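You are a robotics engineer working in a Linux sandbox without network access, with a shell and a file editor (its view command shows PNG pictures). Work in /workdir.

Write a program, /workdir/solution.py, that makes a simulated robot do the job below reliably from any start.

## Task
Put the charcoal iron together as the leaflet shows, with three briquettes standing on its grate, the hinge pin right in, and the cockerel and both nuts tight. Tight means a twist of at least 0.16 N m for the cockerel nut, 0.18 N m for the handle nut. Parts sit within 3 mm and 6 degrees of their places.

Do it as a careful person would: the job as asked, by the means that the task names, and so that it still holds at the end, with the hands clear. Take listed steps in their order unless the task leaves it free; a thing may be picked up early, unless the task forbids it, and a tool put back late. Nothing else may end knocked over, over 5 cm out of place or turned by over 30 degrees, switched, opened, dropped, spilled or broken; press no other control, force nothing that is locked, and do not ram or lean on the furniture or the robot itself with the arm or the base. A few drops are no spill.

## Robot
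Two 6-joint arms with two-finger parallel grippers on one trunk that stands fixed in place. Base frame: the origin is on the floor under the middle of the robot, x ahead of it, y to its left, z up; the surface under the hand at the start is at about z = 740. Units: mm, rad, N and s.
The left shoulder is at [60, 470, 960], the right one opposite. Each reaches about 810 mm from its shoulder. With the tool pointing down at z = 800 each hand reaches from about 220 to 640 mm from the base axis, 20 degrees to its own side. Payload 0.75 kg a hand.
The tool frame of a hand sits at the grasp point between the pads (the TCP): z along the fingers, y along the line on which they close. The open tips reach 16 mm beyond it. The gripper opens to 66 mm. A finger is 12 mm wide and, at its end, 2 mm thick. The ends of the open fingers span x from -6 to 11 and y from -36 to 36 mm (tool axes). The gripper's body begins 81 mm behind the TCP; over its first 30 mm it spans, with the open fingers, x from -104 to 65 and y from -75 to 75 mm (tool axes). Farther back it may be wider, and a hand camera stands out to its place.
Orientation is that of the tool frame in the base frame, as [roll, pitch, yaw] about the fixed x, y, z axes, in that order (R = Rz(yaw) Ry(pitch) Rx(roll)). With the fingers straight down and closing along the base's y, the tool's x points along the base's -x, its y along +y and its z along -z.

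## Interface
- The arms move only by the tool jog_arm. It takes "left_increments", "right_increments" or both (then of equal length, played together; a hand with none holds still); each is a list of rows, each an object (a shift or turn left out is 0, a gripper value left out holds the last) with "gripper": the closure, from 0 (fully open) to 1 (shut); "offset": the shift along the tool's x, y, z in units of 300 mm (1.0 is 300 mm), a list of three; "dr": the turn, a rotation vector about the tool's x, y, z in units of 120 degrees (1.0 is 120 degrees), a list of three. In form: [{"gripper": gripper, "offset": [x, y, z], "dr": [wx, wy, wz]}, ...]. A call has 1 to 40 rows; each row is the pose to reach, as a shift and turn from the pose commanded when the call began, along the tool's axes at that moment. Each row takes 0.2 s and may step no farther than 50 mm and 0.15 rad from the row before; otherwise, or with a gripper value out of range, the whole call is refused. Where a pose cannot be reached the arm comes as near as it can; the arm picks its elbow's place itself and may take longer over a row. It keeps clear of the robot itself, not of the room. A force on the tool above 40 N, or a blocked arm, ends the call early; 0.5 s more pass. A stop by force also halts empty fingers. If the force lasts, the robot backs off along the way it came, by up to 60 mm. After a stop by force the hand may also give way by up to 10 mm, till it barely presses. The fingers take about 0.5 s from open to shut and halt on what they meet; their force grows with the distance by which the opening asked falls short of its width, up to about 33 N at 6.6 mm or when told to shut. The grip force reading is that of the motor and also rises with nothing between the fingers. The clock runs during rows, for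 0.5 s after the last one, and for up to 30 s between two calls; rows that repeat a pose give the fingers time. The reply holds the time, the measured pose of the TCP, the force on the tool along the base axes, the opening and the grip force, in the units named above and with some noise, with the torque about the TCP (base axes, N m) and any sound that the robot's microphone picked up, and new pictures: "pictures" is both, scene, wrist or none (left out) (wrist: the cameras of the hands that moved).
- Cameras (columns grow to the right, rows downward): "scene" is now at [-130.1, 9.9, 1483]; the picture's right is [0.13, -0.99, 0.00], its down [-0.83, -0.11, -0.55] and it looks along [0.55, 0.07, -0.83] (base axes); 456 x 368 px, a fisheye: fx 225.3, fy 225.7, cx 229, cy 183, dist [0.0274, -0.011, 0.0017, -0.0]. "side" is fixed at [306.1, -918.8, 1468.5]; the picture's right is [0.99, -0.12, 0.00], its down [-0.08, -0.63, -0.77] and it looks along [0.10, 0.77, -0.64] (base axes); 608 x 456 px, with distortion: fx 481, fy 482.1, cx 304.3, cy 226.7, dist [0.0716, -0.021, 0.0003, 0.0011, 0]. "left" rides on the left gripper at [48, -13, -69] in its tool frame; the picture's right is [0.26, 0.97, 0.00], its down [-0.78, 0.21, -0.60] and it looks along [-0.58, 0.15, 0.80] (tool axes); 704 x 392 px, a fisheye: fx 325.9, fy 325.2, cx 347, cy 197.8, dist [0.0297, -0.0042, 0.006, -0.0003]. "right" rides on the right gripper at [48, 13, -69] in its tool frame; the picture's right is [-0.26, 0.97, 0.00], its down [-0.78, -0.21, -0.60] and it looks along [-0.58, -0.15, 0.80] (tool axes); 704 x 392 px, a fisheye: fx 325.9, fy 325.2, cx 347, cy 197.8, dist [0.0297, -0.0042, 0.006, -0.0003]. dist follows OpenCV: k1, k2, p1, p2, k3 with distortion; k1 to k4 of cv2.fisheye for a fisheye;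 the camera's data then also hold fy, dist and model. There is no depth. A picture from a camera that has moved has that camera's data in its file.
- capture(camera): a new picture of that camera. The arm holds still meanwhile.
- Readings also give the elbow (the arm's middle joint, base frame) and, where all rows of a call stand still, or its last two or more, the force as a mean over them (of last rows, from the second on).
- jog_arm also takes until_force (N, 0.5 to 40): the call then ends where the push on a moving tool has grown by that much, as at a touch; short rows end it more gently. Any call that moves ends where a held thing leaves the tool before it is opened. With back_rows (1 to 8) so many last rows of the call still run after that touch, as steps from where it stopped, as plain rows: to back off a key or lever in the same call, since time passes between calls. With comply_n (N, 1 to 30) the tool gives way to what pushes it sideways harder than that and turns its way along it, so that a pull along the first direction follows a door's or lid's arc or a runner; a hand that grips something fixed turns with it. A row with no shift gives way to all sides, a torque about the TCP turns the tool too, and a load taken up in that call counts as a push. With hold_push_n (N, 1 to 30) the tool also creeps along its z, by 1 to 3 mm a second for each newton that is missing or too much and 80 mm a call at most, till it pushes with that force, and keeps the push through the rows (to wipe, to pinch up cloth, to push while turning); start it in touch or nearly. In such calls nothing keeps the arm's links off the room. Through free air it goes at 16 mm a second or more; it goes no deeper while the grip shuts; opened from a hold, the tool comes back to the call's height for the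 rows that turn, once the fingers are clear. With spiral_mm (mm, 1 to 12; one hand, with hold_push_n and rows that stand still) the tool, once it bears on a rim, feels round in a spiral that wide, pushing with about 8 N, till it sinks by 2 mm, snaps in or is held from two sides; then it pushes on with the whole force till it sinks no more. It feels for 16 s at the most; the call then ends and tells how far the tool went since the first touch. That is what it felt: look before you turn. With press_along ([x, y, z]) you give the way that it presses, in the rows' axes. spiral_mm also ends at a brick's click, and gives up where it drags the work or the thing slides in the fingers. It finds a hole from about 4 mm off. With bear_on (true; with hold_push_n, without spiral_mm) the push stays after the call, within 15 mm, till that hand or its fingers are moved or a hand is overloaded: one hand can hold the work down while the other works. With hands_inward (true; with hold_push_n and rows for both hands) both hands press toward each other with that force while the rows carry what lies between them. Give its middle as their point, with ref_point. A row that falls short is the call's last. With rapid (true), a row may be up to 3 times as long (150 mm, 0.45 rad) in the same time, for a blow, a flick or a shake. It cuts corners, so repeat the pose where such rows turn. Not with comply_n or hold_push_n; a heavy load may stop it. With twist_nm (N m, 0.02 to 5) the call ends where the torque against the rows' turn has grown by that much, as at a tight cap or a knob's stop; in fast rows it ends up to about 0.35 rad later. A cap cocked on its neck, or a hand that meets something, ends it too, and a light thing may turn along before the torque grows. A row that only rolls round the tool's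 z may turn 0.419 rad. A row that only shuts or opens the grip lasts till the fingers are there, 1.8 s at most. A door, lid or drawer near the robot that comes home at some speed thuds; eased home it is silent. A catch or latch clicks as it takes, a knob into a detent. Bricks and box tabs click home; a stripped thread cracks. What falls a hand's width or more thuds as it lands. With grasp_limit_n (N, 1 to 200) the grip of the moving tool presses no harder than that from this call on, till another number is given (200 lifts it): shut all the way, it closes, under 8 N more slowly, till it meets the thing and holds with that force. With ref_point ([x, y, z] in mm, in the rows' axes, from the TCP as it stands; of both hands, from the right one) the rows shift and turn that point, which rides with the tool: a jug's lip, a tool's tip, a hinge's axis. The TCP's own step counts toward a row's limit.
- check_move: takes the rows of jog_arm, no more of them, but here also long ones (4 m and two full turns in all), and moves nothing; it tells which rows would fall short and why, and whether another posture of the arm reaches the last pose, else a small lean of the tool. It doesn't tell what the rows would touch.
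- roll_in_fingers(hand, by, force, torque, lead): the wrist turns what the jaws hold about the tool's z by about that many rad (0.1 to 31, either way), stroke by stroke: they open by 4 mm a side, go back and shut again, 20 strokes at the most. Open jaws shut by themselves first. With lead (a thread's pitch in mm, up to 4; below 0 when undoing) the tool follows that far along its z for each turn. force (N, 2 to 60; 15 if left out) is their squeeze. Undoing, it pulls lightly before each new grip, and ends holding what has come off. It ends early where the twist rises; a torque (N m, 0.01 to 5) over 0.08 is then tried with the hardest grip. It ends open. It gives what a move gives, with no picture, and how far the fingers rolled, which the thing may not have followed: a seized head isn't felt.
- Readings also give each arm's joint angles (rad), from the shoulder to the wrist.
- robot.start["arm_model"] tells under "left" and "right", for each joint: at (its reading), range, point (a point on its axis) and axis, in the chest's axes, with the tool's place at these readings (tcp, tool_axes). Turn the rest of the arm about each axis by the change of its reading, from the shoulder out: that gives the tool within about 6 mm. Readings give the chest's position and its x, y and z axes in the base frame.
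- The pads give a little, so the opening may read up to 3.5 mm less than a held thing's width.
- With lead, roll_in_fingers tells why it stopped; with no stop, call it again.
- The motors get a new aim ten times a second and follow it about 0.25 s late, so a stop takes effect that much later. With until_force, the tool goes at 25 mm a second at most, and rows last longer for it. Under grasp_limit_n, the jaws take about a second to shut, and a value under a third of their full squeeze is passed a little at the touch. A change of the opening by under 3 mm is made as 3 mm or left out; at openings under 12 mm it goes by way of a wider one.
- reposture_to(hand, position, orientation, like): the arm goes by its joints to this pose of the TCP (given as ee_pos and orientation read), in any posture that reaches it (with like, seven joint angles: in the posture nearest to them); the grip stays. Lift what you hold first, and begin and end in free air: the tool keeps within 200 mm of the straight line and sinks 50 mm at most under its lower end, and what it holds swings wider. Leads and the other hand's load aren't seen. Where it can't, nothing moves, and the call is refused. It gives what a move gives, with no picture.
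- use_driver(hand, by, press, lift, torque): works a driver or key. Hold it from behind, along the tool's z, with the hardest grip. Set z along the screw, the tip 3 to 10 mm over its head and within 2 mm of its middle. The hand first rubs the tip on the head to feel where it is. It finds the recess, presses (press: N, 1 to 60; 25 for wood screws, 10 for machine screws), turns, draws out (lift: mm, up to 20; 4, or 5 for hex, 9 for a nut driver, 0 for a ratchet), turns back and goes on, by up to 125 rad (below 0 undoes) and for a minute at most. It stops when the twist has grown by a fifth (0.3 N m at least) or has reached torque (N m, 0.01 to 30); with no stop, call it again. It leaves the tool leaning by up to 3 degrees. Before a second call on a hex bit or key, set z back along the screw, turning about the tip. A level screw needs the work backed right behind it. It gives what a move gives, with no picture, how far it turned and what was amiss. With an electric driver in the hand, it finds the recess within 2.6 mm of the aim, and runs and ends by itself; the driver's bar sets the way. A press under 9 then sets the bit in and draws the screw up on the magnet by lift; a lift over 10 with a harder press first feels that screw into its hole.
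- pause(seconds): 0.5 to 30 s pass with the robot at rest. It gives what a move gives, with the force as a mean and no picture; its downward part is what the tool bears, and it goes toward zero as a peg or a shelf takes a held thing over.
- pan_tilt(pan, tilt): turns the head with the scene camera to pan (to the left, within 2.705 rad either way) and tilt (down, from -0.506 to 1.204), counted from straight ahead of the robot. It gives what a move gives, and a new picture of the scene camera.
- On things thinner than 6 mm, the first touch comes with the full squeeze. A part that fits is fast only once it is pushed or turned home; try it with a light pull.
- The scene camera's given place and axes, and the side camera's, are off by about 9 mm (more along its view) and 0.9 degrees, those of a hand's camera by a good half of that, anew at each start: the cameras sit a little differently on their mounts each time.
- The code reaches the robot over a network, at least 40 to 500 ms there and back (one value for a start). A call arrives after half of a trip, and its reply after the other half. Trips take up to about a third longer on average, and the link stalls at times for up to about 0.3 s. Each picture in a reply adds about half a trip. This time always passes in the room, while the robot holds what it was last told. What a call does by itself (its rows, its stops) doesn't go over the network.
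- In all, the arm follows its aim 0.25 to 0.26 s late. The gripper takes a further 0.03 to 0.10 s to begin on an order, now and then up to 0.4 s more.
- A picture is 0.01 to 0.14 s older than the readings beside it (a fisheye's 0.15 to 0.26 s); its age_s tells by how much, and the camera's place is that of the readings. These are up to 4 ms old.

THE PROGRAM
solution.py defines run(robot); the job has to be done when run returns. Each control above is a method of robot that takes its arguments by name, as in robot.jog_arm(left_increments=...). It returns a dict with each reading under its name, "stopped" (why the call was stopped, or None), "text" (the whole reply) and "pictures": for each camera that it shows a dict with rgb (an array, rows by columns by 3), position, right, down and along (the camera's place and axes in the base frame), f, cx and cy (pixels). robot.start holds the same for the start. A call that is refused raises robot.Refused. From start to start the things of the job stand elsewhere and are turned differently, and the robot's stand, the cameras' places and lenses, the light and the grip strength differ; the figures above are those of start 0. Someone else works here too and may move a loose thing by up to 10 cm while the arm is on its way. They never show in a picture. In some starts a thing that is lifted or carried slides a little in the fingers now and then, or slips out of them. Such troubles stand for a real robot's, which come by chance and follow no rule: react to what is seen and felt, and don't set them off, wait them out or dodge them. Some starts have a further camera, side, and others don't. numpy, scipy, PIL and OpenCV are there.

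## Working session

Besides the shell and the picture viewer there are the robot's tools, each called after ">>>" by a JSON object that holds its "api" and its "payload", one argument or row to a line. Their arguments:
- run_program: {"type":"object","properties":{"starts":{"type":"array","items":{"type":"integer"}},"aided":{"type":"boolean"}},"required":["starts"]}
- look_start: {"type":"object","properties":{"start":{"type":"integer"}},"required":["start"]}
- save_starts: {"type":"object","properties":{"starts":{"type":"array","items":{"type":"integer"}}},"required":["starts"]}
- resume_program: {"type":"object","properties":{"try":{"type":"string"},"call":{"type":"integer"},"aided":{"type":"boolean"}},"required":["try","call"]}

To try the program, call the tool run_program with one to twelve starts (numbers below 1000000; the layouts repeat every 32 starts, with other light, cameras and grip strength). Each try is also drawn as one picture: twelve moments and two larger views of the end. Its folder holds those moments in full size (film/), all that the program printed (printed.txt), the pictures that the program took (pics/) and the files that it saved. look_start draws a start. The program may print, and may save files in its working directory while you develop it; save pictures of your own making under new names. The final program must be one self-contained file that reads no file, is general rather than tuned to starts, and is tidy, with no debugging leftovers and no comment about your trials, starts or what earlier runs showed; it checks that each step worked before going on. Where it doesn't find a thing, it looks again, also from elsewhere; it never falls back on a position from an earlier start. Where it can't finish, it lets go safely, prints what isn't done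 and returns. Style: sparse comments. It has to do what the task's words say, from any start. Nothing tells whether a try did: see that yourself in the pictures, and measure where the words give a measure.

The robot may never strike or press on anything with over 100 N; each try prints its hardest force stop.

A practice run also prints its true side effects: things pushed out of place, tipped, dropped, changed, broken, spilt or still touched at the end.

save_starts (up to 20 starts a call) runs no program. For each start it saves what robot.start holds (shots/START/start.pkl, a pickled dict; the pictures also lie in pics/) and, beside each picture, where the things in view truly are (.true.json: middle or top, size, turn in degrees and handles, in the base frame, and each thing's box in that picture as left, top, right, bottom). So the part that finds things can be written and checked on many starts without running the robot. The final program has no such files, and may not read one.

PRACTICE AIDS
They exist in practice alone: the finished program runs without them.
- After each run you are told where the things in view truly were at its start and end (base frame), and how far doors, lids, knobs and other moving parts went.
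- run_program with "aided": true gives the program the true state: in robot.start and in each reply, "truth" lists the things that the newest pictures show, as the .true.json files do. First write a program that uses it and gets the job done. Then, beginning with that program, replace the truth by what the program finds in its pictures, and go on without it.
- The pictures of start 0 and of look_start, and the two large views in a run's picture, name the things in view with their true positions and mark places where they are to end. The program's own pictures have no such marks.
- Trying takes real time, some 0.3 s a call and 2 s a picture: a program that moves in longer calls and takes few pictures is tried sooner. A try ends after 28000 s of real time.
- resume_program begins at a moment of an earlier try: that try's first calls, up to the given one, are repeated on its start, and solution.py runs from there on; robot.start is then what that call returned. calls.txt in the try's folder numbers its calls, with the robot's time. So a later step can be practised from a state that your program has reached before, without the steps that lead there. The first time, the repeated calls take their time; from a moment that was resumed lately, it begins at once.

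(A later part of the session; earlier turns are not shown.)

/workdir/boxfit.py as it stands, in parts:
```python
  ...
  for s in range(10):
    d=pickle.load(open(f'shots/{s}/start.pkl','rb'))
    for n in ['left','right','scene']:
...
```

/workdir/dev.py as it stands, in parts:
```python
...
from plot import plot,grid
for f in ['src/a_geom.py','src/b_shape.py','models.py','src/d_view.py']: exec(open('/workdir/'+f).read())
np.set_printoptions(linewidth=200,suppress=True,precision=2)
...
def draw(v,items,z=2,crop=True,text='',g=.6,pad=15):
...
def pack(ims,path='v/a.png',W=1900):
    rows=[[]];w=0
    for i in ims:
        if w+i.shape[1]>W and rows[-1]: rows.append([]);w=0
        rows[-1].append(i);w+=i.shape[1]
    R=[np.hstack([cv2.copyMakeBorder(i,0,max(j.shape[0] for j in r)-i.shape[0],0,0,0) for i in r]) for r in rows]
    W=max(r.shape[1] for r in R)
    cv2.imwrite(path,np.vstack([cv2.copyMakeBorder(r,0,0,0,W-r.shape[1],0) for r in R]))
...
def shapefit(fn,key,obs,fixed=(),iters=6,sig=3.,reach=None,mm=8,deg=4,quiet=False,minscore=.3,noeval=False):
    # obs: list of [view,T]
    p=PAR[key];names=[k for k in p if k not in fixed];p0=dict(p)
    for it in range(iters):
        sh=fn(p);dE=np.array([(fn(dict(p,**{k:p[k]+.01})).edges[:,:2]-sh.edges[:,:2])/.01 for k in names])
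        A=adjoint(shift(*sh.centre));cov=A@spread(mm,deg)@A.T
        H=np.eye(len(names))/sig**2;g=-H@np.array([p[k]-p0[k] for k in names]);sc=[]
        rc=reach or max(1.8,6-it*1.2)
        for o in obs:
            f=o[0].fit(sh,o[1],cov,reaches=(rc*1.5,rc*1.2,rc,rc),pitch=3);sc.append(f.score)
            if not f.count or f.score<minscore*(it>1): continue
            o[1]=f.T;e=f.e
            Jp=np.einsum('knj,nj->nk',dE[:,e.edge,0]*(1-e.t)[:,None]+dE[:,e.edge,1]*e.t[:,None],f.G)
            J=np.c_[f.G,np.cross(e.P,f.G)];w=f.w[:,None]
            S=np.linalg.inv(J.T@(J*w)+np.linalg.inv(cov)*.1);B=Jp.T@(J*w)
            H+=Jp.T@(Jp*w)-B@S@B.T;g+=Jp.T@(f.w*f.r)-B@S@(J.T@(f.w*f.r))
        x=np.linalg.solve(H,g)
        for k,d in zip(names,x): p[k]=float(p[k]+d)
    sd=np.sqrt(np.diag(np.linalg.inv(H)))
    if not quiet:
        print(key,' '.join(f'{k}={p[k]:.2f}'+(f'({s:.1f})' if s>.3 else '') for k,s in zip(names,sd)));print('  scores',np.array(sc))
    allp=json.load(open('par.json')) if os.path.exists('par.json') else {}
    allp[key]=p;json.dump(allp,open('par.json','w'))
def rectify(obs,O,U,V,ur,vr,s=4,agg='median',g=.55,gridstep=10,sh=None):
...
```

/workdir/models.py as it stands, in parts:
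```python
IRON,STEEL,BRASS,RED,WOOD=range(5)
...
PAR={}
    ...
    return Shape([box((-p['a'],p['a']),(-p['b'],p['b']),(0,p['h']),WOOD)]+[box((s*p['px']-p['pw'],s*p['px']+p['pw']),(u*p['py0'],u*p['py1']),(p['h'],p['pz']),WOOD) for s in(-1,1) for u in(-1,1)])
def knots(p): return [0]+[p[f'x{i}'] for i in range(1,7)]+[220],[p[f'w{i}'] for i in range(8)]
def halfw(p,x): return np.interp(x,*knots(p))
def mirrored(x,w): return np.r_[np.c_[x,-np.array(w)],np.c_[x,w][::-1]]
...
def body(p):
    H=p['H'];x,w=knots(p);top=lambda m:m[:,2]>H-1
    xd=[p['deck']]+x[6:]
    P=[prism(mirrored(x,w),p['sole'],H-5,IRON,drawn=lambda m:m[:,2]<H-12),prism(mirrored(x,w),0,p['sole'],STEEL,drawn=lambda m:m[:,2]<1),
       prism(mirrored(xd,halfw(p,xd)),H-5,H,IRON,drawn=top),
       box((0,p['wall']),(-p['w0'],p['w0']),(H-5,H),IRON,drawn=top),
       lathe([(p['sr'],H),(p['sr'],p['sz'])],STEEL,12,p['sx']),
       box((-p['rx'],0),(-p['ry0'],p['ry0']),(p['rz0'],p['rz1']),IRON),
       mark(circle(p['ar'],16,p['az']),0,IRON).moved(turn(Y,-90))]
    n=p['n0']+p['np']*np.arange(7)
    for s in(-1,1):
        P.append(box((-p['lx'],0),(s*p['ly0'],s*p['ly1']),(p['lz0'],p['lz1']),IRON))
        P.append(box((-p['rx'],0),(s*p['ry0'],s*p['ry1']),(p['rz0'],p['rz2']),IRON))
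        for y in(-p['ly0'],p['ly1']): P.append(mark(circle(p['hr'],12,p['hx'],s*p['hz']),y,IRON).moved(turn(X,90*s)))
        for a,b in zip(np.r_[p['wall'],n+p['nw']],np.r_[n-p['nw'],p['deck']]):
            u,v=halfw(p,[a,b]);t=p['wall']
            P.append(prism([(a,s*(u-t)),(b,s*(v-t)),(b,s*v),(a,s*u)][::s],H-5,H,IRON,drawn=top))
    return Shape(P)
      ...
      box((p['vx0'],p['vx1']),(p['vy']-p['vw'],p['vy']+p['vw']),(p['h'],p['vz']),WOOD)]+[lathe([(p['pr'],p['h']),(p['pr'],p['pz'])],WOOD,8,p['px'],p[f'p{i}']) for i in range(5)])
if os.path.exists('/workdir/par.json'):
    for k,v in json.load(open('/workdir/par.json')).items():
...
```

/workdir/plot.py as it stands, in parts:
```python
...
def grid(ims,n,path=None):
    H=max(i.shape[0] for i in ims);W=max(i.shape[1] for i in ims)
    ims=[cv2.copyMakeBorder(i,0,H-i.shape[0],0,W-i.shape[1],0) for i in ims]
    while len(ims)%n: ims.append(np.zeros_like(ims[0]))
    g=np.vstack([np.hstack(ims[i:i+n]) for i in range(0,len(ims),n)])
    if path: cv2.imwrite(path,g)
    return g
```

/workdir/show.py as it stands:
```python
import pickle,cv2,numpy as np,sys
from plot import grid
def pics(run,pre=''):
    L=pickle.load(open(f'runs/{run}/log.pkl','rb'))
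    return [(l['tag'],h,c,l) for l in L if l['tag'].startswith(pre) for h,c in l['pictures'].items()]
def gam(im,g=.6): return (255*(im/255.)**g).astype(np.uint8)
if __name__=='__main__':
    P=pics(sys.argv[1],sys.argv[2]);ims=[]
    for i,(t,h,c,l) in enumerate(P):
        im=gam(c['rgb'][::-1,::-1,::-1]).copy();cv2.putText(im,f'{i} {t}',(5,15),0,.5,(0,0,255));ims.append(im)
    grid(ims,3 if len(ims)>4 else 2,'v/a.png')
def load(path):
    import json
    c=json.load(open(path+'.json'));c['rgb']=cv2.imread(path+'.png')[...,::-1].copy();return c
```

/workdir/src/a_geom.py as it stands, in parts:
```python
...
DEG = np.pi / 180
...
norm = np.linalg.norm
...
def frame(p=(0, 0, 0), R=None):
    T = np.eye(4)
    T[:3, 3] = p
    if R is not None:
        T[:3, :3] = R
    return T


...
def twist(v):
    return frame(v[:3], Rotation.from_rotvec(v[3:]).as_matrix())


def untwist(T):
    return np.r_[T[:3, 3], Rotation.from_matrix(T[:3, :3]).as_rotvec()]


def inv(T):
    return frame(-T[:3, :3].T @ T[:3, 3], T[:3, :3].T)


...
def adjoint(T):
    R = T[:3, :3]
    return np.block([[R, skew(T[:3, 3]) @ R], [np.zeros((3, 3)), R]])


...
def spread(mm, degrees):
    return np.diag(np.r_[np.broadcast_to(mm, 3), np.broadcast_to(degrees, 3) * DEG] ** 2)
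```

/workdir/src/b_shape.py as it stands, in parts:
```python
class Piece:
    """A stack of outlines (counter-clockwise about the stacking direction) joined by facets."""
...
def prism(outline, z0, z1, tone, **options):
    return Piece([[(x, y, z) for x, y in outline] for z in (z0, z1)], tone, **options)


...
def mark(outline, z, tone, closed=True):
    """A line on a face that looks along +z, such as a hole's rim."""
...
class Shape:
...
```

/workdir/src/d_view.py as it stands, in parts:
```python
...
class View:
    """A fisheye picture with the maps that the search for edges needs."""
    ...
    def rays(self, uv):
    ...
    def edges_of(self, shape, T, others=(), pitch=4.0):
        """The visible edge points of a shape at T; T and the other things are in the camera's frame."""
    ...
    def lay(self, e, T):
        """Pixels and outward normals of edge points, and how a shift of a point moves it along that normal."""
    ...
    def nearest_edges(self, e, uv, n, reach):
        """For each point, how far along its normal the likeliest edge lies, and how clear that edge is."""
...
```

View /workdir/v/b.png

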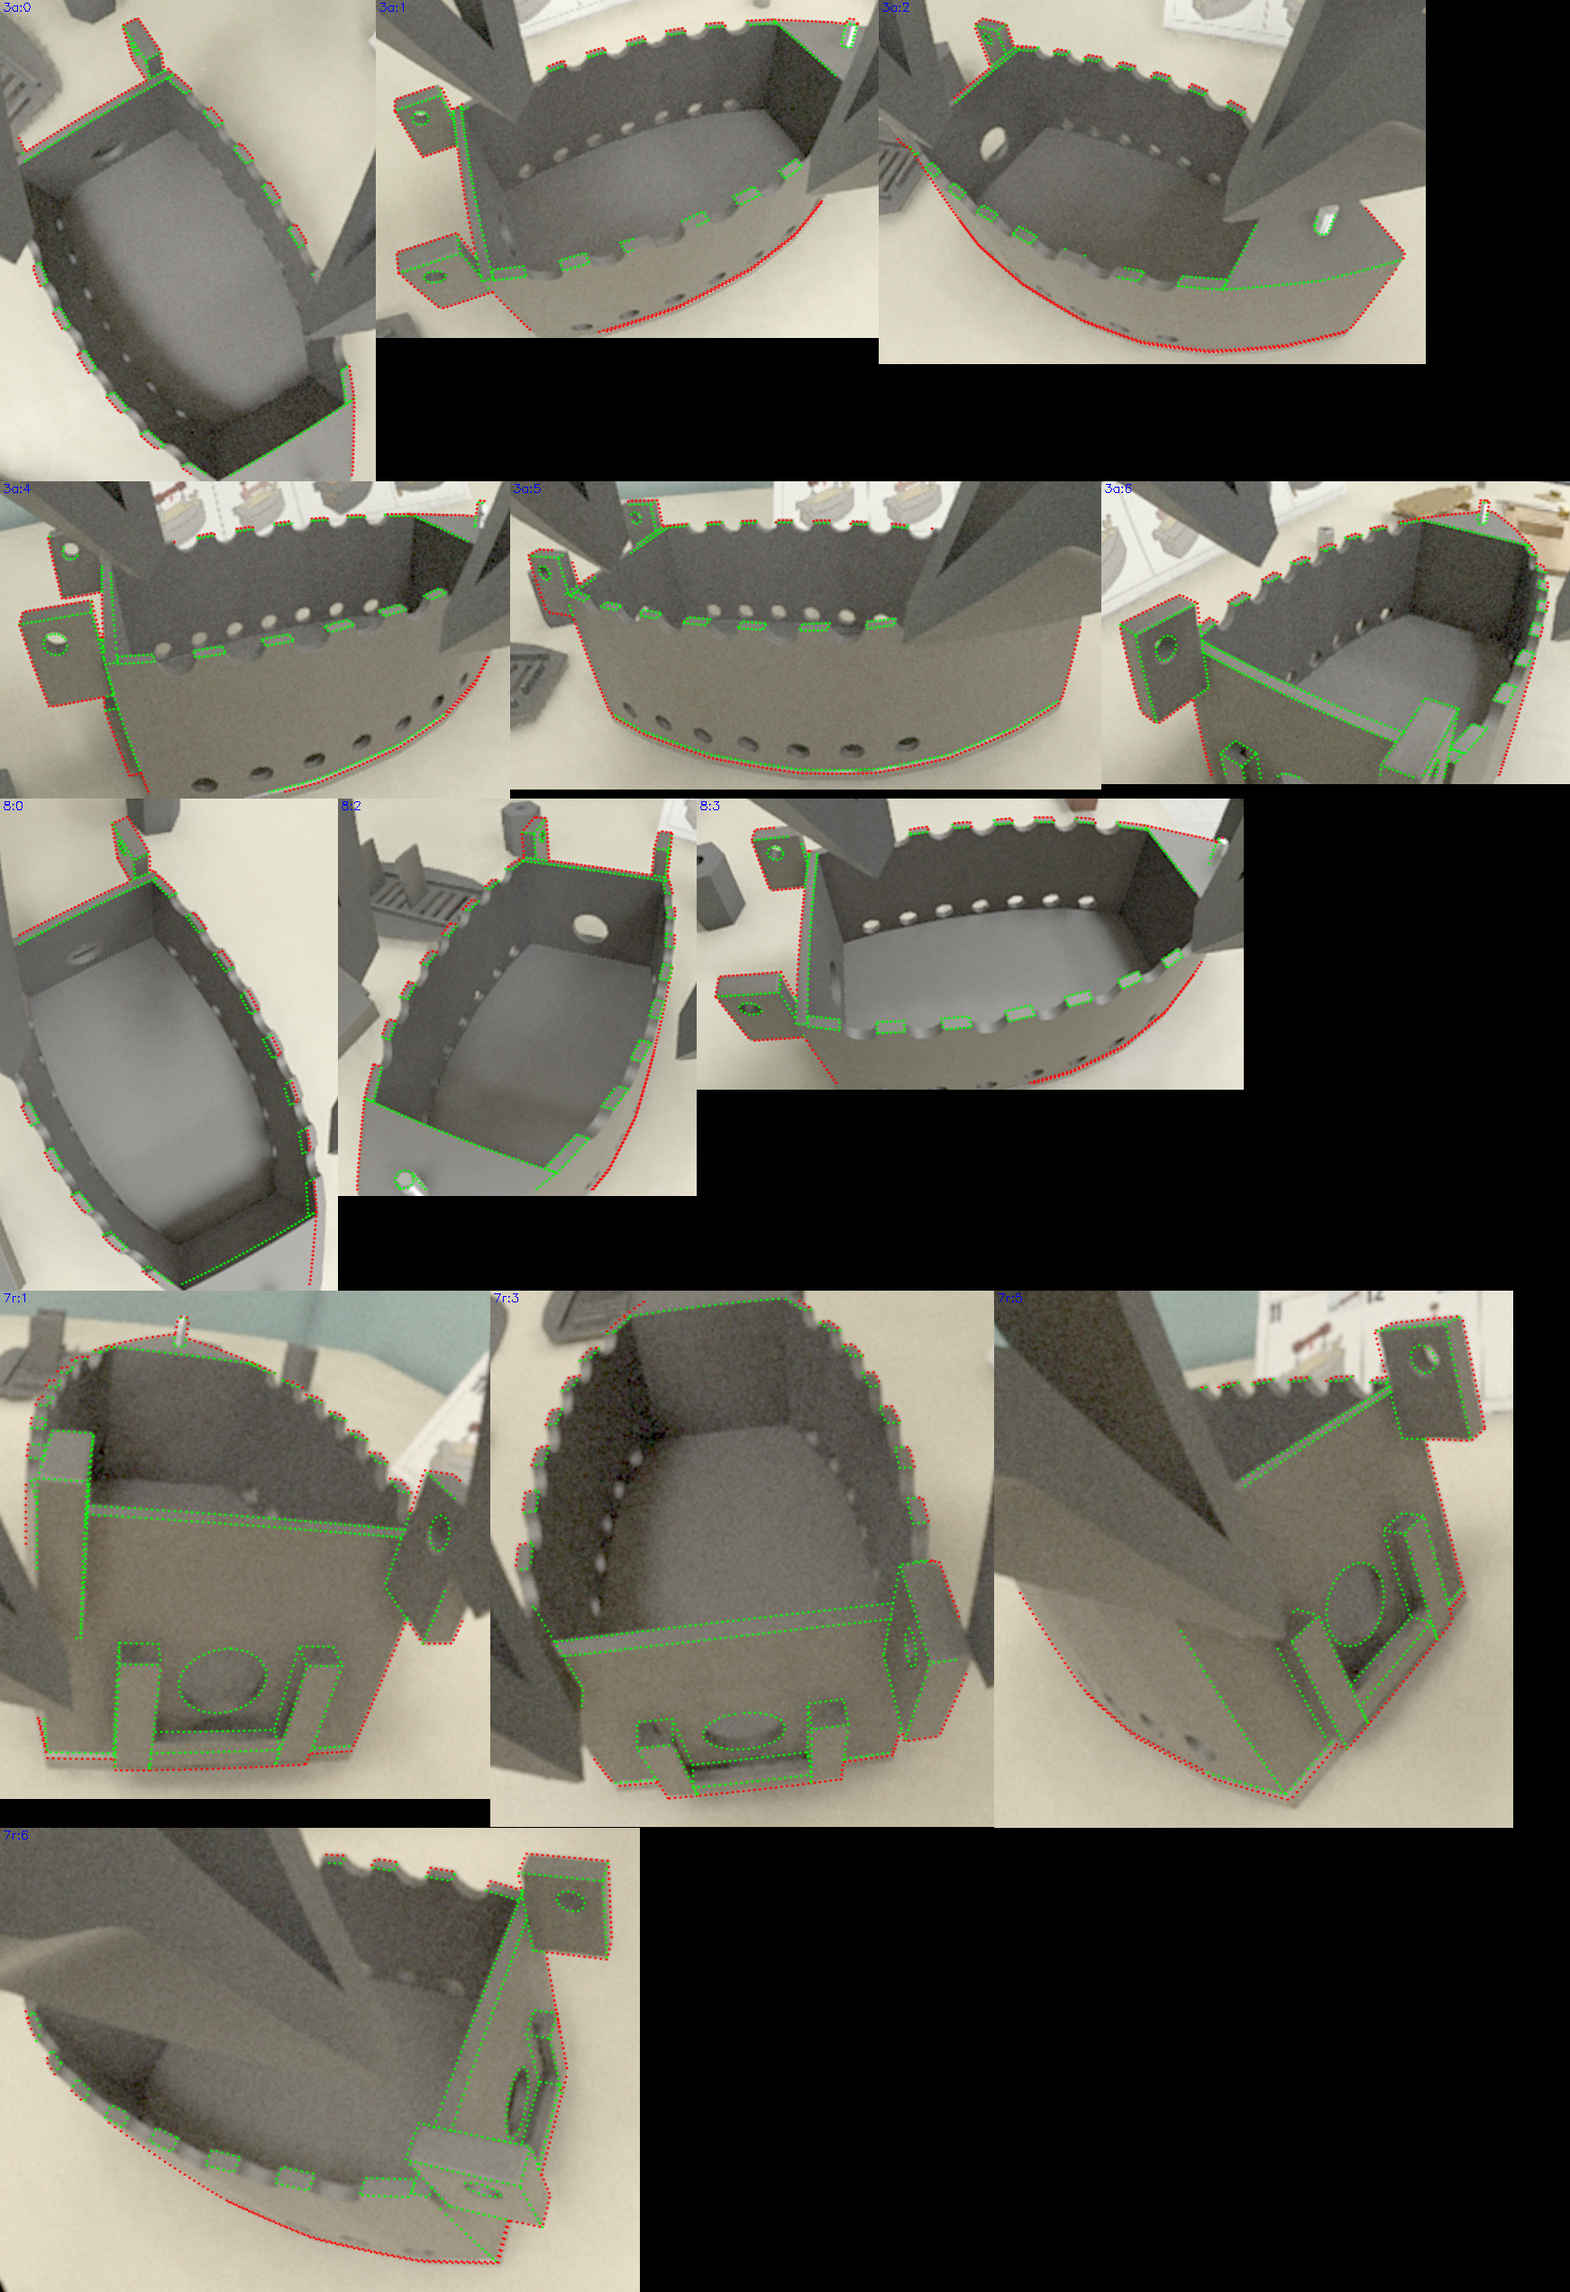

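```bash
cd /workdir && python3 - <<'E'
s=open('models.py').read()
s=s.replace("prism(mirrored(x,w),0,p['sole'],STEEL,drawn=lambda m:m[:,2]<1),","prism(mirrored(x,w),0,p['sole'],STEEL,drawn=False),")
open('models.py','w').write(s)
import json,pickle,numpy as np
P=json.load(open('par.json'));b=P['body'];d=95-b['lz1']
for k in ('H','lz0','lz1','hz','rz0','rz1','rz2','az','sz','sole'): b[k]+=d
json.dump(P,open('par.json','w'));print(b)
O=pickle.load(open('ob.pkl','rb'))
S=np.eye(4);S[2,3]=-d
for o in O['body']: o[0]=o[0]@S
pickle.dump(O,open('ob.pkl','wb'))
E
ls runs/008_start7/pics | tail -32; python3 - <<'E'
import sys;sys.path.insert(0,'/workdir')
import os;os.chdir('/workdir')
from show import *
import glob
fs=sorted(glob.glob('runs/008_start7/pics/1*_right.png'))
print(fs)
ims=[cv2.resize(gam(load(f[:-4])['rgb'],.45)[::-1,::-1,::-1],None,fx=1.35,fy=1.35,interpolation=cv2.INTER_CUBIC) for f in fs[:6]]
grid(ims,2,'v/a.png')
for t,h,c,l in pics('007_start3','grip'): print(t,h,l[h+'_finger_gap'])
E
grep -n "grip\|gap" runs/008_start7/printed.txt | tail -16
```

```text
{'x1': 24.80904603334257, 'x2': 63.74378752116086, 'x3': 104.17826736812357, 'x4': 134.65238440858332, 'x5': 164.69921652559952, 'x6': 195.27479061473608, 'w0': 43.80186651279256, 'w1': 49.7511563880288, 'w2': 53.71136170672966, 'w3': 52.79445523361068, 'w4': 47.73638469827714, 'w5': 36.711070895218725, 'w6': 19.290838005083504, 'w7': 1.3075760461459824, 'sole': 7.7947255588304, 'H': 78.24093464510787, 'lx': 21.62873346841104, 'ly0': 34.16204417876219, 'ly1': 41.70085246463009, 'lz0': 64.95693208018992, 'lz1': 95.0, 'hx': -12.915644110445138, 'hz': 86.689861281733, 'hr': 3.6437680929958955, 'deck': 166.6659994080833, 'wall': 4.047973148333243, 'sx': 188.78927354253983, 'sz': 92.44474603093022, 'sr': 2.7626592850686404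, 'n0': 21.033812238318703, 'np': 20.95956275689556, 'nw': 6.028559417617265, 'rx': 7.213327647435249, 'ry0': 16.98093284158554, 'ry1': 25.988169770301006, 'rz0': 9.534884143360024, 'rz1': 16.516306396990263, 'rz2': 46.36993142286414, 'ar': 11.029259457254154, 'az': 34.48759689836894}
076_right.json
076_right.png
078_right.json
078_right.png
086_left.json
086_left.png
089_left.json
089_left.png
091_left.json
091_left.png
093_left.json
093_left.png
096_left.json
096_left.png
098_left.json
098_left.png
100_left.json
100_left.png
104_right.json
104_right.png
106_right.json
106_right.png
108_right.json
108_right.png
111_right.json
111_right.png
113_right.json
113_right.png
115_right.json
115_right.png
117_right.json
117_right.png
['runs/008_start7/pics/104_right.png', 'runs/008_start7/pics/106_right.png', 'runs/008_start7/pics/108_right.png', 'runs/008_start7/pics/111_right.png', 'runs/008_start7/pics/113_right.png', 'runs/008_start7/pics/115_right.png', 'runs/008_start7/pics/117_right.png']
grip0 left 66.1
grip0.25 left 50.2
grip0.5 left 33.1
grip0.75 left 16.0
grip1 left 0.0
grip0 right 66.1
grip0.25 right 50.2
grip0.5 right 33.1
grip0.75 right 17.1
grip1 right 0.0
```

View /workdir/v/a.png

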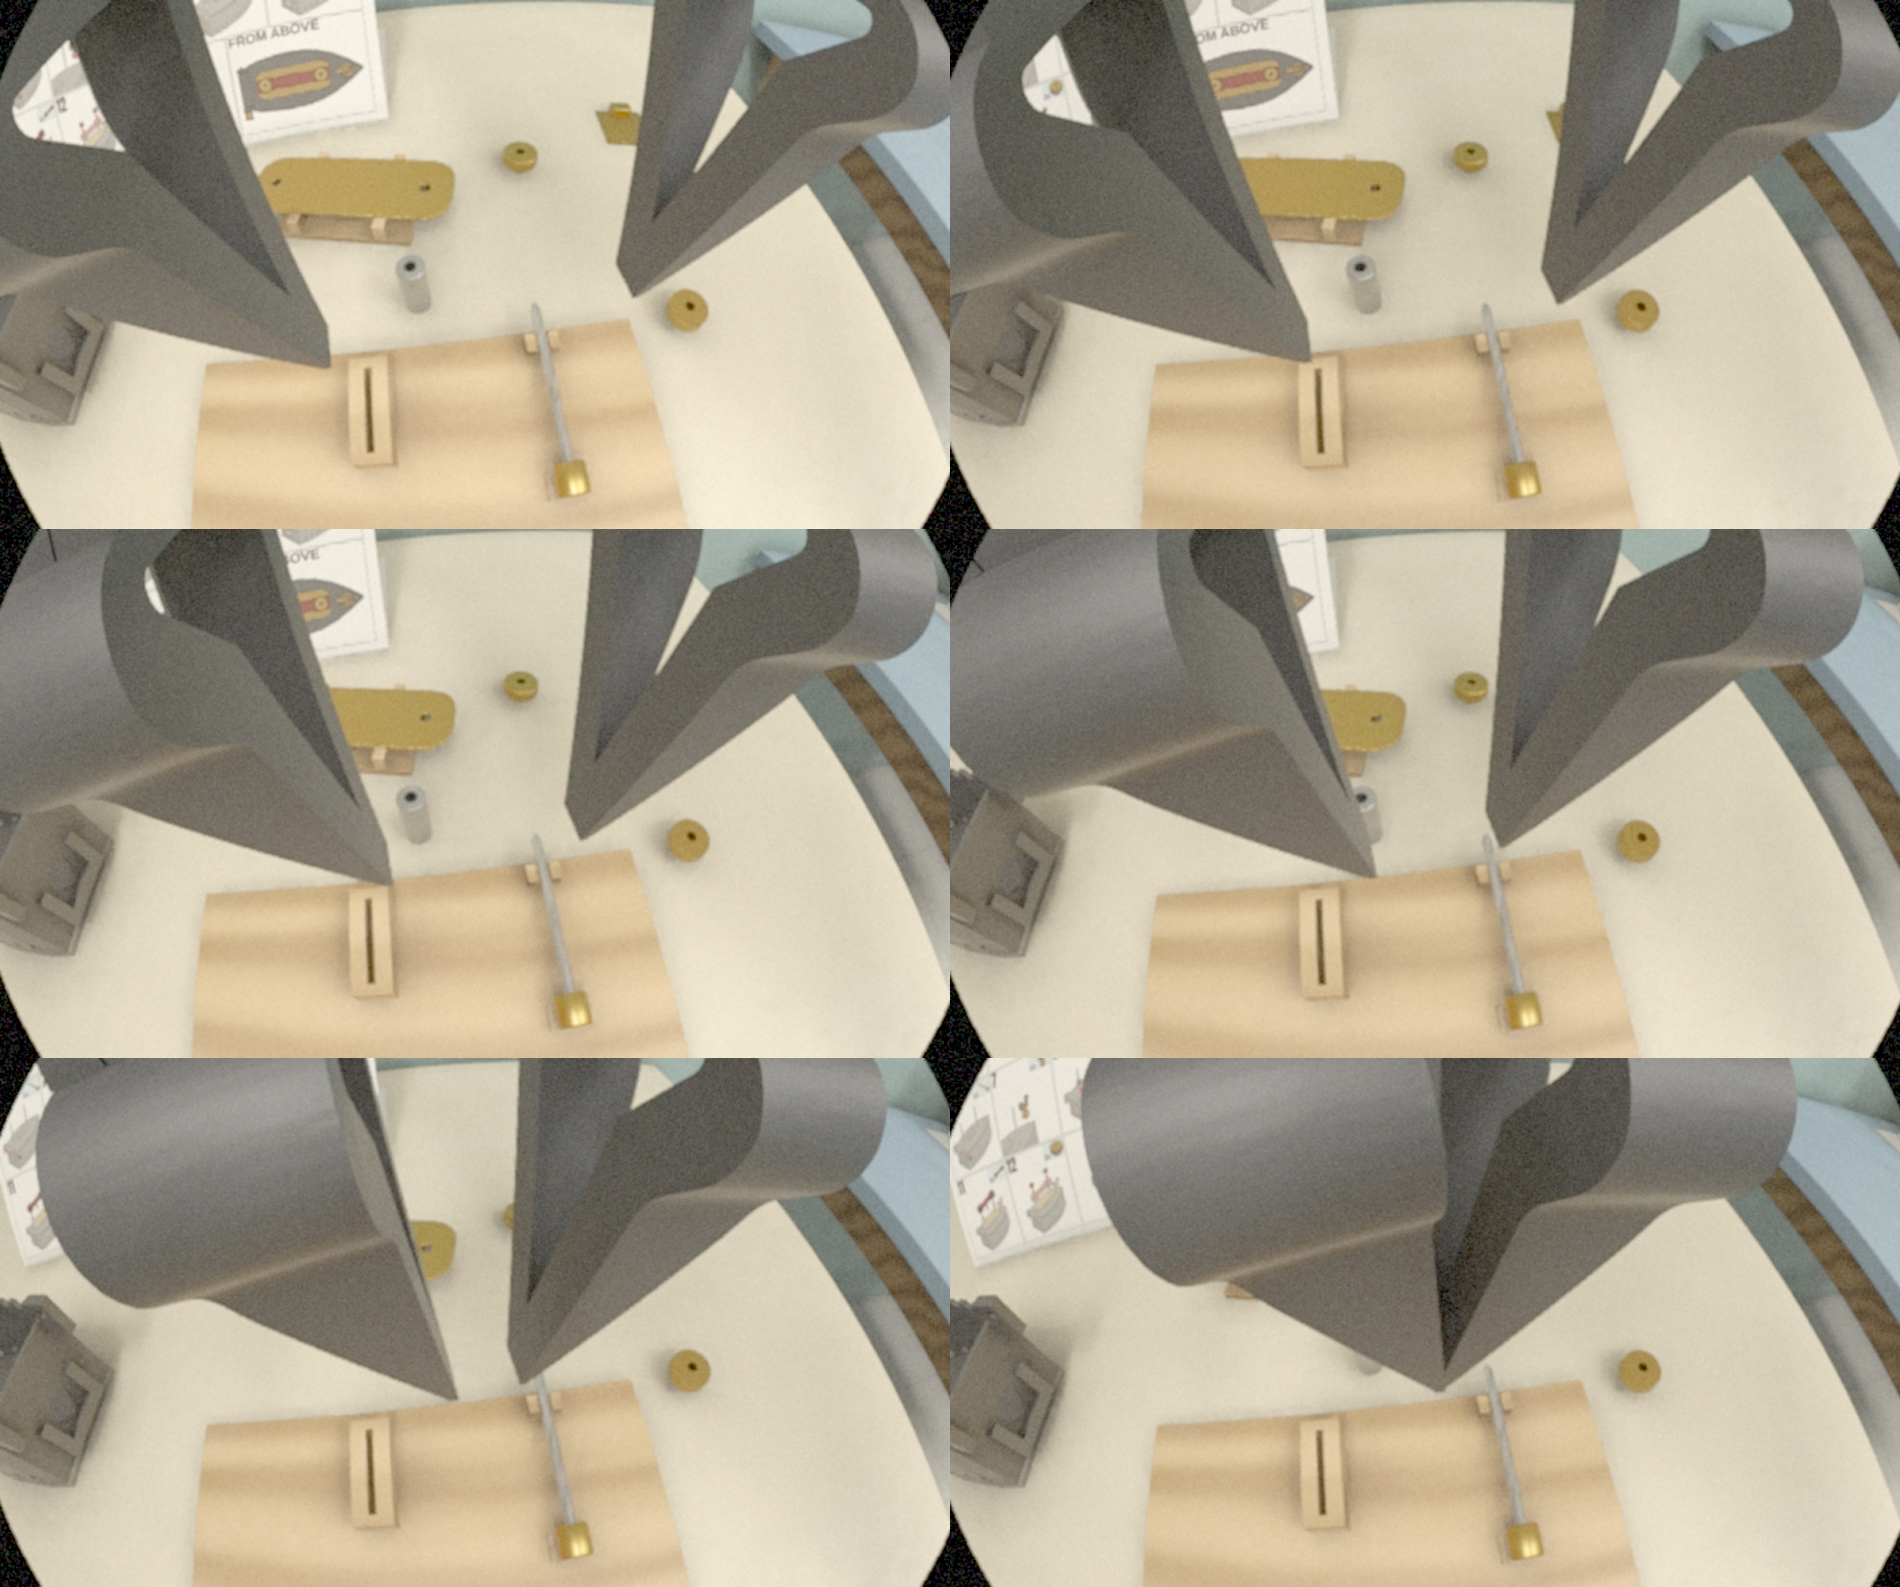

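```bash
cd /workdir && cat > t1.py <<'E'
exec(open('dev.py').read())
c=load('runs/008_start7/pics/104_right');v=View(c)
R=np.array([[-.256,.967,0],[-.775,-.205,-.598],[-.578,-.153,.802]]).T;cp=np.array([47.8,12.7,-69])
F={'A':[(330,368),(361,362),(392,356),(426,348),(458,342),(493,334)],'B':[(327,326),(357,321),(387,316)],'C':[(289,295),(325,288),(360,282),(401,272)],
'D':[(125,248),(175,233),(240,217),(320,198),(395,180),(490,160)],'E':[(130,153),(178,135),(243,119),(310,100)],'F':[None,None,(95,270),(150,256),(208,241),(280,224)],
"a":[(635,297),(610,303),(583,310),(553,318),(523,326),(493,333)],'b':[(617,264),(592,269),(566,275),(537,281),(507,288)],'c':[(653,219),(625,226),(596,233),(562,238),(528,243)],
'd':[(815,128),(792,133),(757,137),(712,140),(655,143),(580,152)],'f':[(843,145),(828,150),(808,152),(782,152),(755,152),(725,150)],'e':[(780,65),(750,62),(712,62),(672,60),(620,60),(555,62)]}
def ray(p): return R@v.rays(np.array([703-(p[0]+.5)/1.35+.5,391-(p[1]+.5)/1.35+.5]))
for k,P in F.items():
    s=1 if k.isupper() else -1;A=np.zeros((3,3));b=np.zeros(3);L=[]
    for i,p in enumerate(P):
        if p is None: continue
        d=ray(p);o=cp-s*Y*(33-6.6*i);M=np.eye(3)-np.outer(d,d);A+=M;b+=M@o;L.append((M,o))
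    x=np.linalg.solve(A,b);print(k,x,np.array([norm(M@(x-o)) for M,o in L]))
# inner face of the -y finger seen face on
ims=[]
for f,g,s in (('104',33,-1),('104',33,1),('108',19.8,-1),('113',6.6,-1)):
    v=View(load(f'runs/008_start7/pics/{f}_right'));ims.append(rectify([[v,inv(frame(cp,R))]],(0,s*g-1.5,0),X,Z,(-50,60),(-90,30),s=4.2,agg='dark'))
pack(ims)
E
python3 t1.py
```

```text
A [ 7.5   0.59 13.09] [0.59 0.48 0.49 0.18 0.29 1.16]
B [-16.88   4.95  36.57] [2.1  0.1  2.06]
C [-0.64  2.93 -3.57] [0.74 0.24 0.27 1.08]
D [ 21.16   5.66 -45.21] [0.62 0.24 0.51 0.15 0.49 0.87]
E [ 10.08   6.51 -47.7 ] [0.08 0.47 0.17 0.36]
F [ 20.57  23.63 -42.74] [0.3  0.06 0.11 0.34]
a [ 6.13 -1.99 15.75] [0.78 0.71 0.45 0.28 0.73 0.93]
b [-4.94 -2.44 17.14] [1.01 0.64 0.29 0.55 1.38]
c [-0.55 -3.76 -3.74] [0.71 0.41 0.43 0.47 0.93]
d [ 21.74  -4.02 -45.06] [0.85 0.35 0.64 0.57 0.31 0.89]
f [  9.75 -38.2  -29.51] [0.22 0.99 0.88 0.2  0.63 1.52]
e [ 10.8   -5.53 -47.78] [0.43 0.17 0.21 0.46 0.3  0.77]
```

View /workdir/v/a.png

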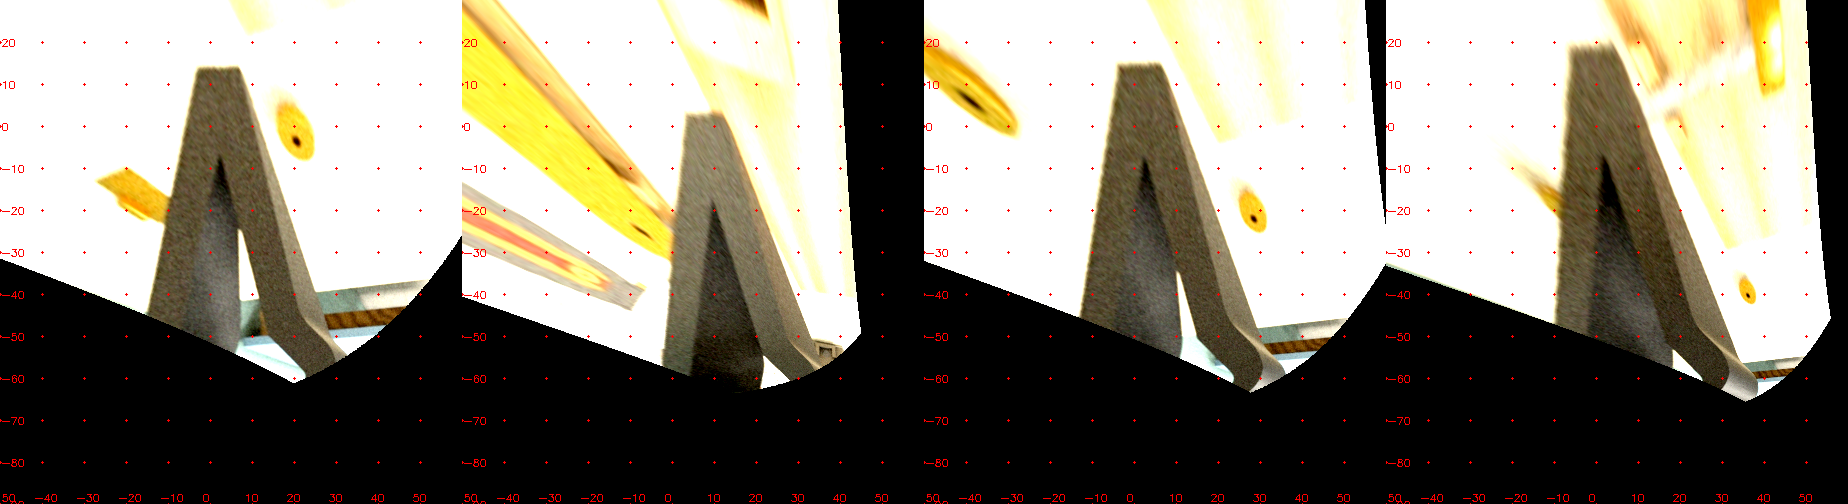

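```bash
cd /workdir && python3 - <<'E'
s=open('models.py').read()
s=s.replace("def knots(p)","""PAR['finger']=dict(y0=1.2,sl=.058,t=2,so=.33,xr=6,xl=-5,x1=21.5,z1=-45,x2=26,z2=-50,x3=29.5,z3=-55,x4=30.5,z4=-60,x5=29,z5=-66,xk=-19,cx=0,cz=-4,ex=10.5,ez=-47.7,gx=-8,yb=23)
def finger_pieces(p,s,gap):
    o=np.array([(p['xr'],16)]+[(p[f'x{i}'],p[f'z{i}']) for i in range(1,6)]+[(24,-81),(-26,-81),(p['xk'],-45),(p['xl'],16)])
    yi=lambda z:gap/2+p['y0']+p['sl']*(16-z)
    yo=lambda z:np.where(z>p['z1']+.01,gap/2+p['y0']+p['t'],gap/2+p['yb']+p['so']*(p['z1']-z))+np.where(z==-45,0,0)
    def mk(o,**k):
        rings=[np.c_[o[:,0],s*y(o[:,1]),o[:,1]] for y in(yi,yo)]
        return Piece(rings[::s],IRON,**k)
    v=np.array([(p['ex'],p['ez']),(p['cx'],p['cz']),(p['gx'],p['ez'])])
    m=mark(v,0,IRON,closed=False);m.edges[:,:2]=np.stack([m.edges[:,:2,0],s*yi(m.edges[:,:2,1]),m.edges[:,:2,1]],-1);m.edges[:,2:]=-s*Y
    o[-2,1]=p['z1']
    return [mk(o,solid=False,drawn=lambda m:m[:,2]>-64),mk(o[[0,1,8,9]],drawn=False),mk(o[1:9],drawn=False),m]
def fingers(p,gap): return Shape(finger_pieces(p,1,gap)+finger_pieces(p,-1,gap))
def knots(p)""",1)
open('models.py','w').write(s)
E
cat > t1.py <<'E'
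exec(open('dev.py').read())
MT={'right':frame([47.8,12.7,-69],Rotation.from_matrix(np.array([[-.256,.967,0],[-.775,-.205,-.598],[-.578,-.153,.802]]).T).as_matrix()),
'left':frame([47.8,-12.7,-69],Rotation.from_matrix(np.array([[.256,.967,0],[-.775,.205,-.598],[-.578,.153,.802]]).T).as_matrix())}
G=[]
for h,fs in (('left','086 089 091 093 096 098'),('right','104 106 108 111 113 115')):
    G.append([h,inv(MT[h]),[(View(load(f'runs/008_start7/pics/{f}_{h}')),66-13.2*i) for i,f in enumerate(fs.split())]])
for hh in('left','right'):
    G.append([hh,inv(MT[hh]),[(View(c),l[h+'_finger_gap']) for t,h,c,l in pics('007_start3','grip') if h==hh]])
for s in range(0,34):
    st=pickle.load(open(f'shots/{s}/start.pkl','rb'))
    for h in('left','right'): G.append([h,inv(MT[h]),[(View(st['pictures'][h]),st[h+'_finger_gap'])]])
p=PAR['finger'];names=list(p);p0=dict(p)
cov=spread(3,.5)
for it,rc in enumerate((16,12,9,7,5,4,3,2.5,2,2,2,2)):
    H=np.eye(len(names))/np.array([.03 if k in('sl','so') else 2 for k in names])**2;g=-H@np.array([p[k]-p0[k] for k in names]);cache={};sc=[]
    for grp in G:
        h,T,obs=grp;A=adjoint(MT[h]);S=np.linalg.inv(A@cov@A.T);off=untwist(MT[h]@T)
        Hc=S.copy();gc=-S@off;B=0;Hp=0;gp=0
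        for v,gap in obs:
            gap=round(gap)if gap>65 else gap
            if gap not in cache:
                sh=fingers(p,gap);cache[gap]=sh,np.array([(fingers(dict(p,**{k:p[k]+.001}),gap).edges[:,:2]-sh.edges[:,:2])/.001 for k in names])
            sh,dE=cache[gap];e=v.edges_of(sh,T,pitch=6);uv,n,Gm=v.lay(e,T);d,cl=v.nearest_edges(e,uv,n,rc)
            w=cl/(1+(d/(.45*rc))**2)**2/(.5+.35*rc)**2*.3
            Jp=np.einsum('knj,nj->nk',dE[:,e.edge,0]*(1-e.t)[:,None]+dE[:,e.edge,1]*e.t[:,None],Gm);J=np.c_[Gm,np.cross(e.P,Gm)]
            Hc+=J.T@(J*w[:,None]);gc+=J.T@(w*d);B=B+Jp.T@(J*w[:,None]);Hp=Hp+Jp.T@(Jp*w[:,None]);gp=gp+Jp.T@(w*d)
            sc.append(np.mean((np.minimum(cl*1.6,1)*np.exp(-.5*(d/.9)**2))[e.rim]))
        Si=np.linalg.inv(Hc);H+=Hp-B@Si@B.T;g+=gp-B@Si@gc;grp.append((Si,gc,B))
    x=np.linalg.solve(H,g) if it>1 else np.zeros(len(names))
    for k,d in zip(names,x): p[k]=float(p[k]+d)
    for grp in G:
        Si,gc,B=grp.pop();grp[1]=grp[1]@twist(Si@(gc-B.T@x))
    print(rc,np.mean(sc))
print(' '.join(f'{k}={p[k]:.2f}({s:.2f})' for k,s in zip(names,np.sqrt(np.diag(np.linalg.inv(H))))))
for h in MT:
    E=np.array([untwist(inv(MT[h])@inv(g[1])) for g in G if g[0]==h]);E[:,3:]/=DEG
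    print(h,E.mean(0),E.std(0));print(E[:2])
print(np.array(sc))
allp=json.load(open('par.json'));allp['finger']=p;json.dump(allp,open('par.json','w'))
pack([draw(v,[(fingers(p,gap),g[1])],z=1.3,crop=False,g=.45) for g in G[:2] for v,gap in g[2][::2]])
E
python3 t1.py
```

```text
16 0.08128003749056666
12 0.13532319639056845
9 0.19104734247003824
7 0.2651834015649035
5 0.3181332804446388
4 0.34970766042113743
3 0.3702841535405776
2.5 0.3839644478721498
2 0.3898167450683166
2 0.39311486940431994
2 0.3974960157370406
2 0.39943597840756695
y0=0.29(0.08) sl=0.08(0.00) t=1.74(0.21) so=0.32(0.02) xr=7.71(0.33) xl=-1.75(0.34) x1=19.88(0.31) z1=-41.17(0.25) x2=26.78(0.33) z2=-48.43(0.29) x3=29.18(0.36) z3=-54.33(0.62) x4=29.14(0.40) z4=-59.60(1.43) x5=27.69(0.80) z5=-65.68(1.95) xk=-20.12(0.32) cx=2.08(0.32) cz=-3.08(0.26) ex=11.47(0.52) ez=-46.31(1.87) gx=-11.71(0.67) yb=24.79(0.17)
right [-0.47 -0.27  0.23  0.06  0.09  0.07] [1.34 1.59 3.21 0.25 0.16 0.24]
[[-0.71 -1.01  2.92  0.67  0.22 -0.32]
 [-0.13  1.75 -2.14  0.66 -0.4  -0.34]]
left [-0.12 -0.49  0.19 -0.   -0.06 -0.02] [1.51 1.5  2.84 0.19 0.16 0.25]
[[-0.75 -1.3  -0.43  0.25 -0.19  0.49]
 [-0.43 -0.64  2.31 -0.07  0.18 -0.31]]
[0.26 0.09 0.04 0.04 0.03 0.03 0.84 0.82 0.67 0.63 0.55 0.06 0.03 0.04 0.15 0.04 0.06 0.71 0.62 0.48 0.37 0.07 0.11 0.69 0.66 0.46 0.15 0.22 0.22 0.63 0.06 0.21 0.13 0.32 0.7  0.31 0.09 0.65 0.23
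 0.4  0.26 0.74 0.24 0.21 0.5  0.41 0.81 0.54 0.24 0.68 0.25 0.72 0.21 0.67 0.72 0.19 0.7  0.36 0.54 0.73 0.66 0.31 0.45 0.41 0.42 0.4  0.17 0.31 0.23 0.17 0.19 0.43 0.33 0.68 0.38 0.37 0.81 0.81
 0.75 0.11 0.22 0.71 0.74 0.37 0.8  0.49 0.58 0.22 0.26 0.59]
```

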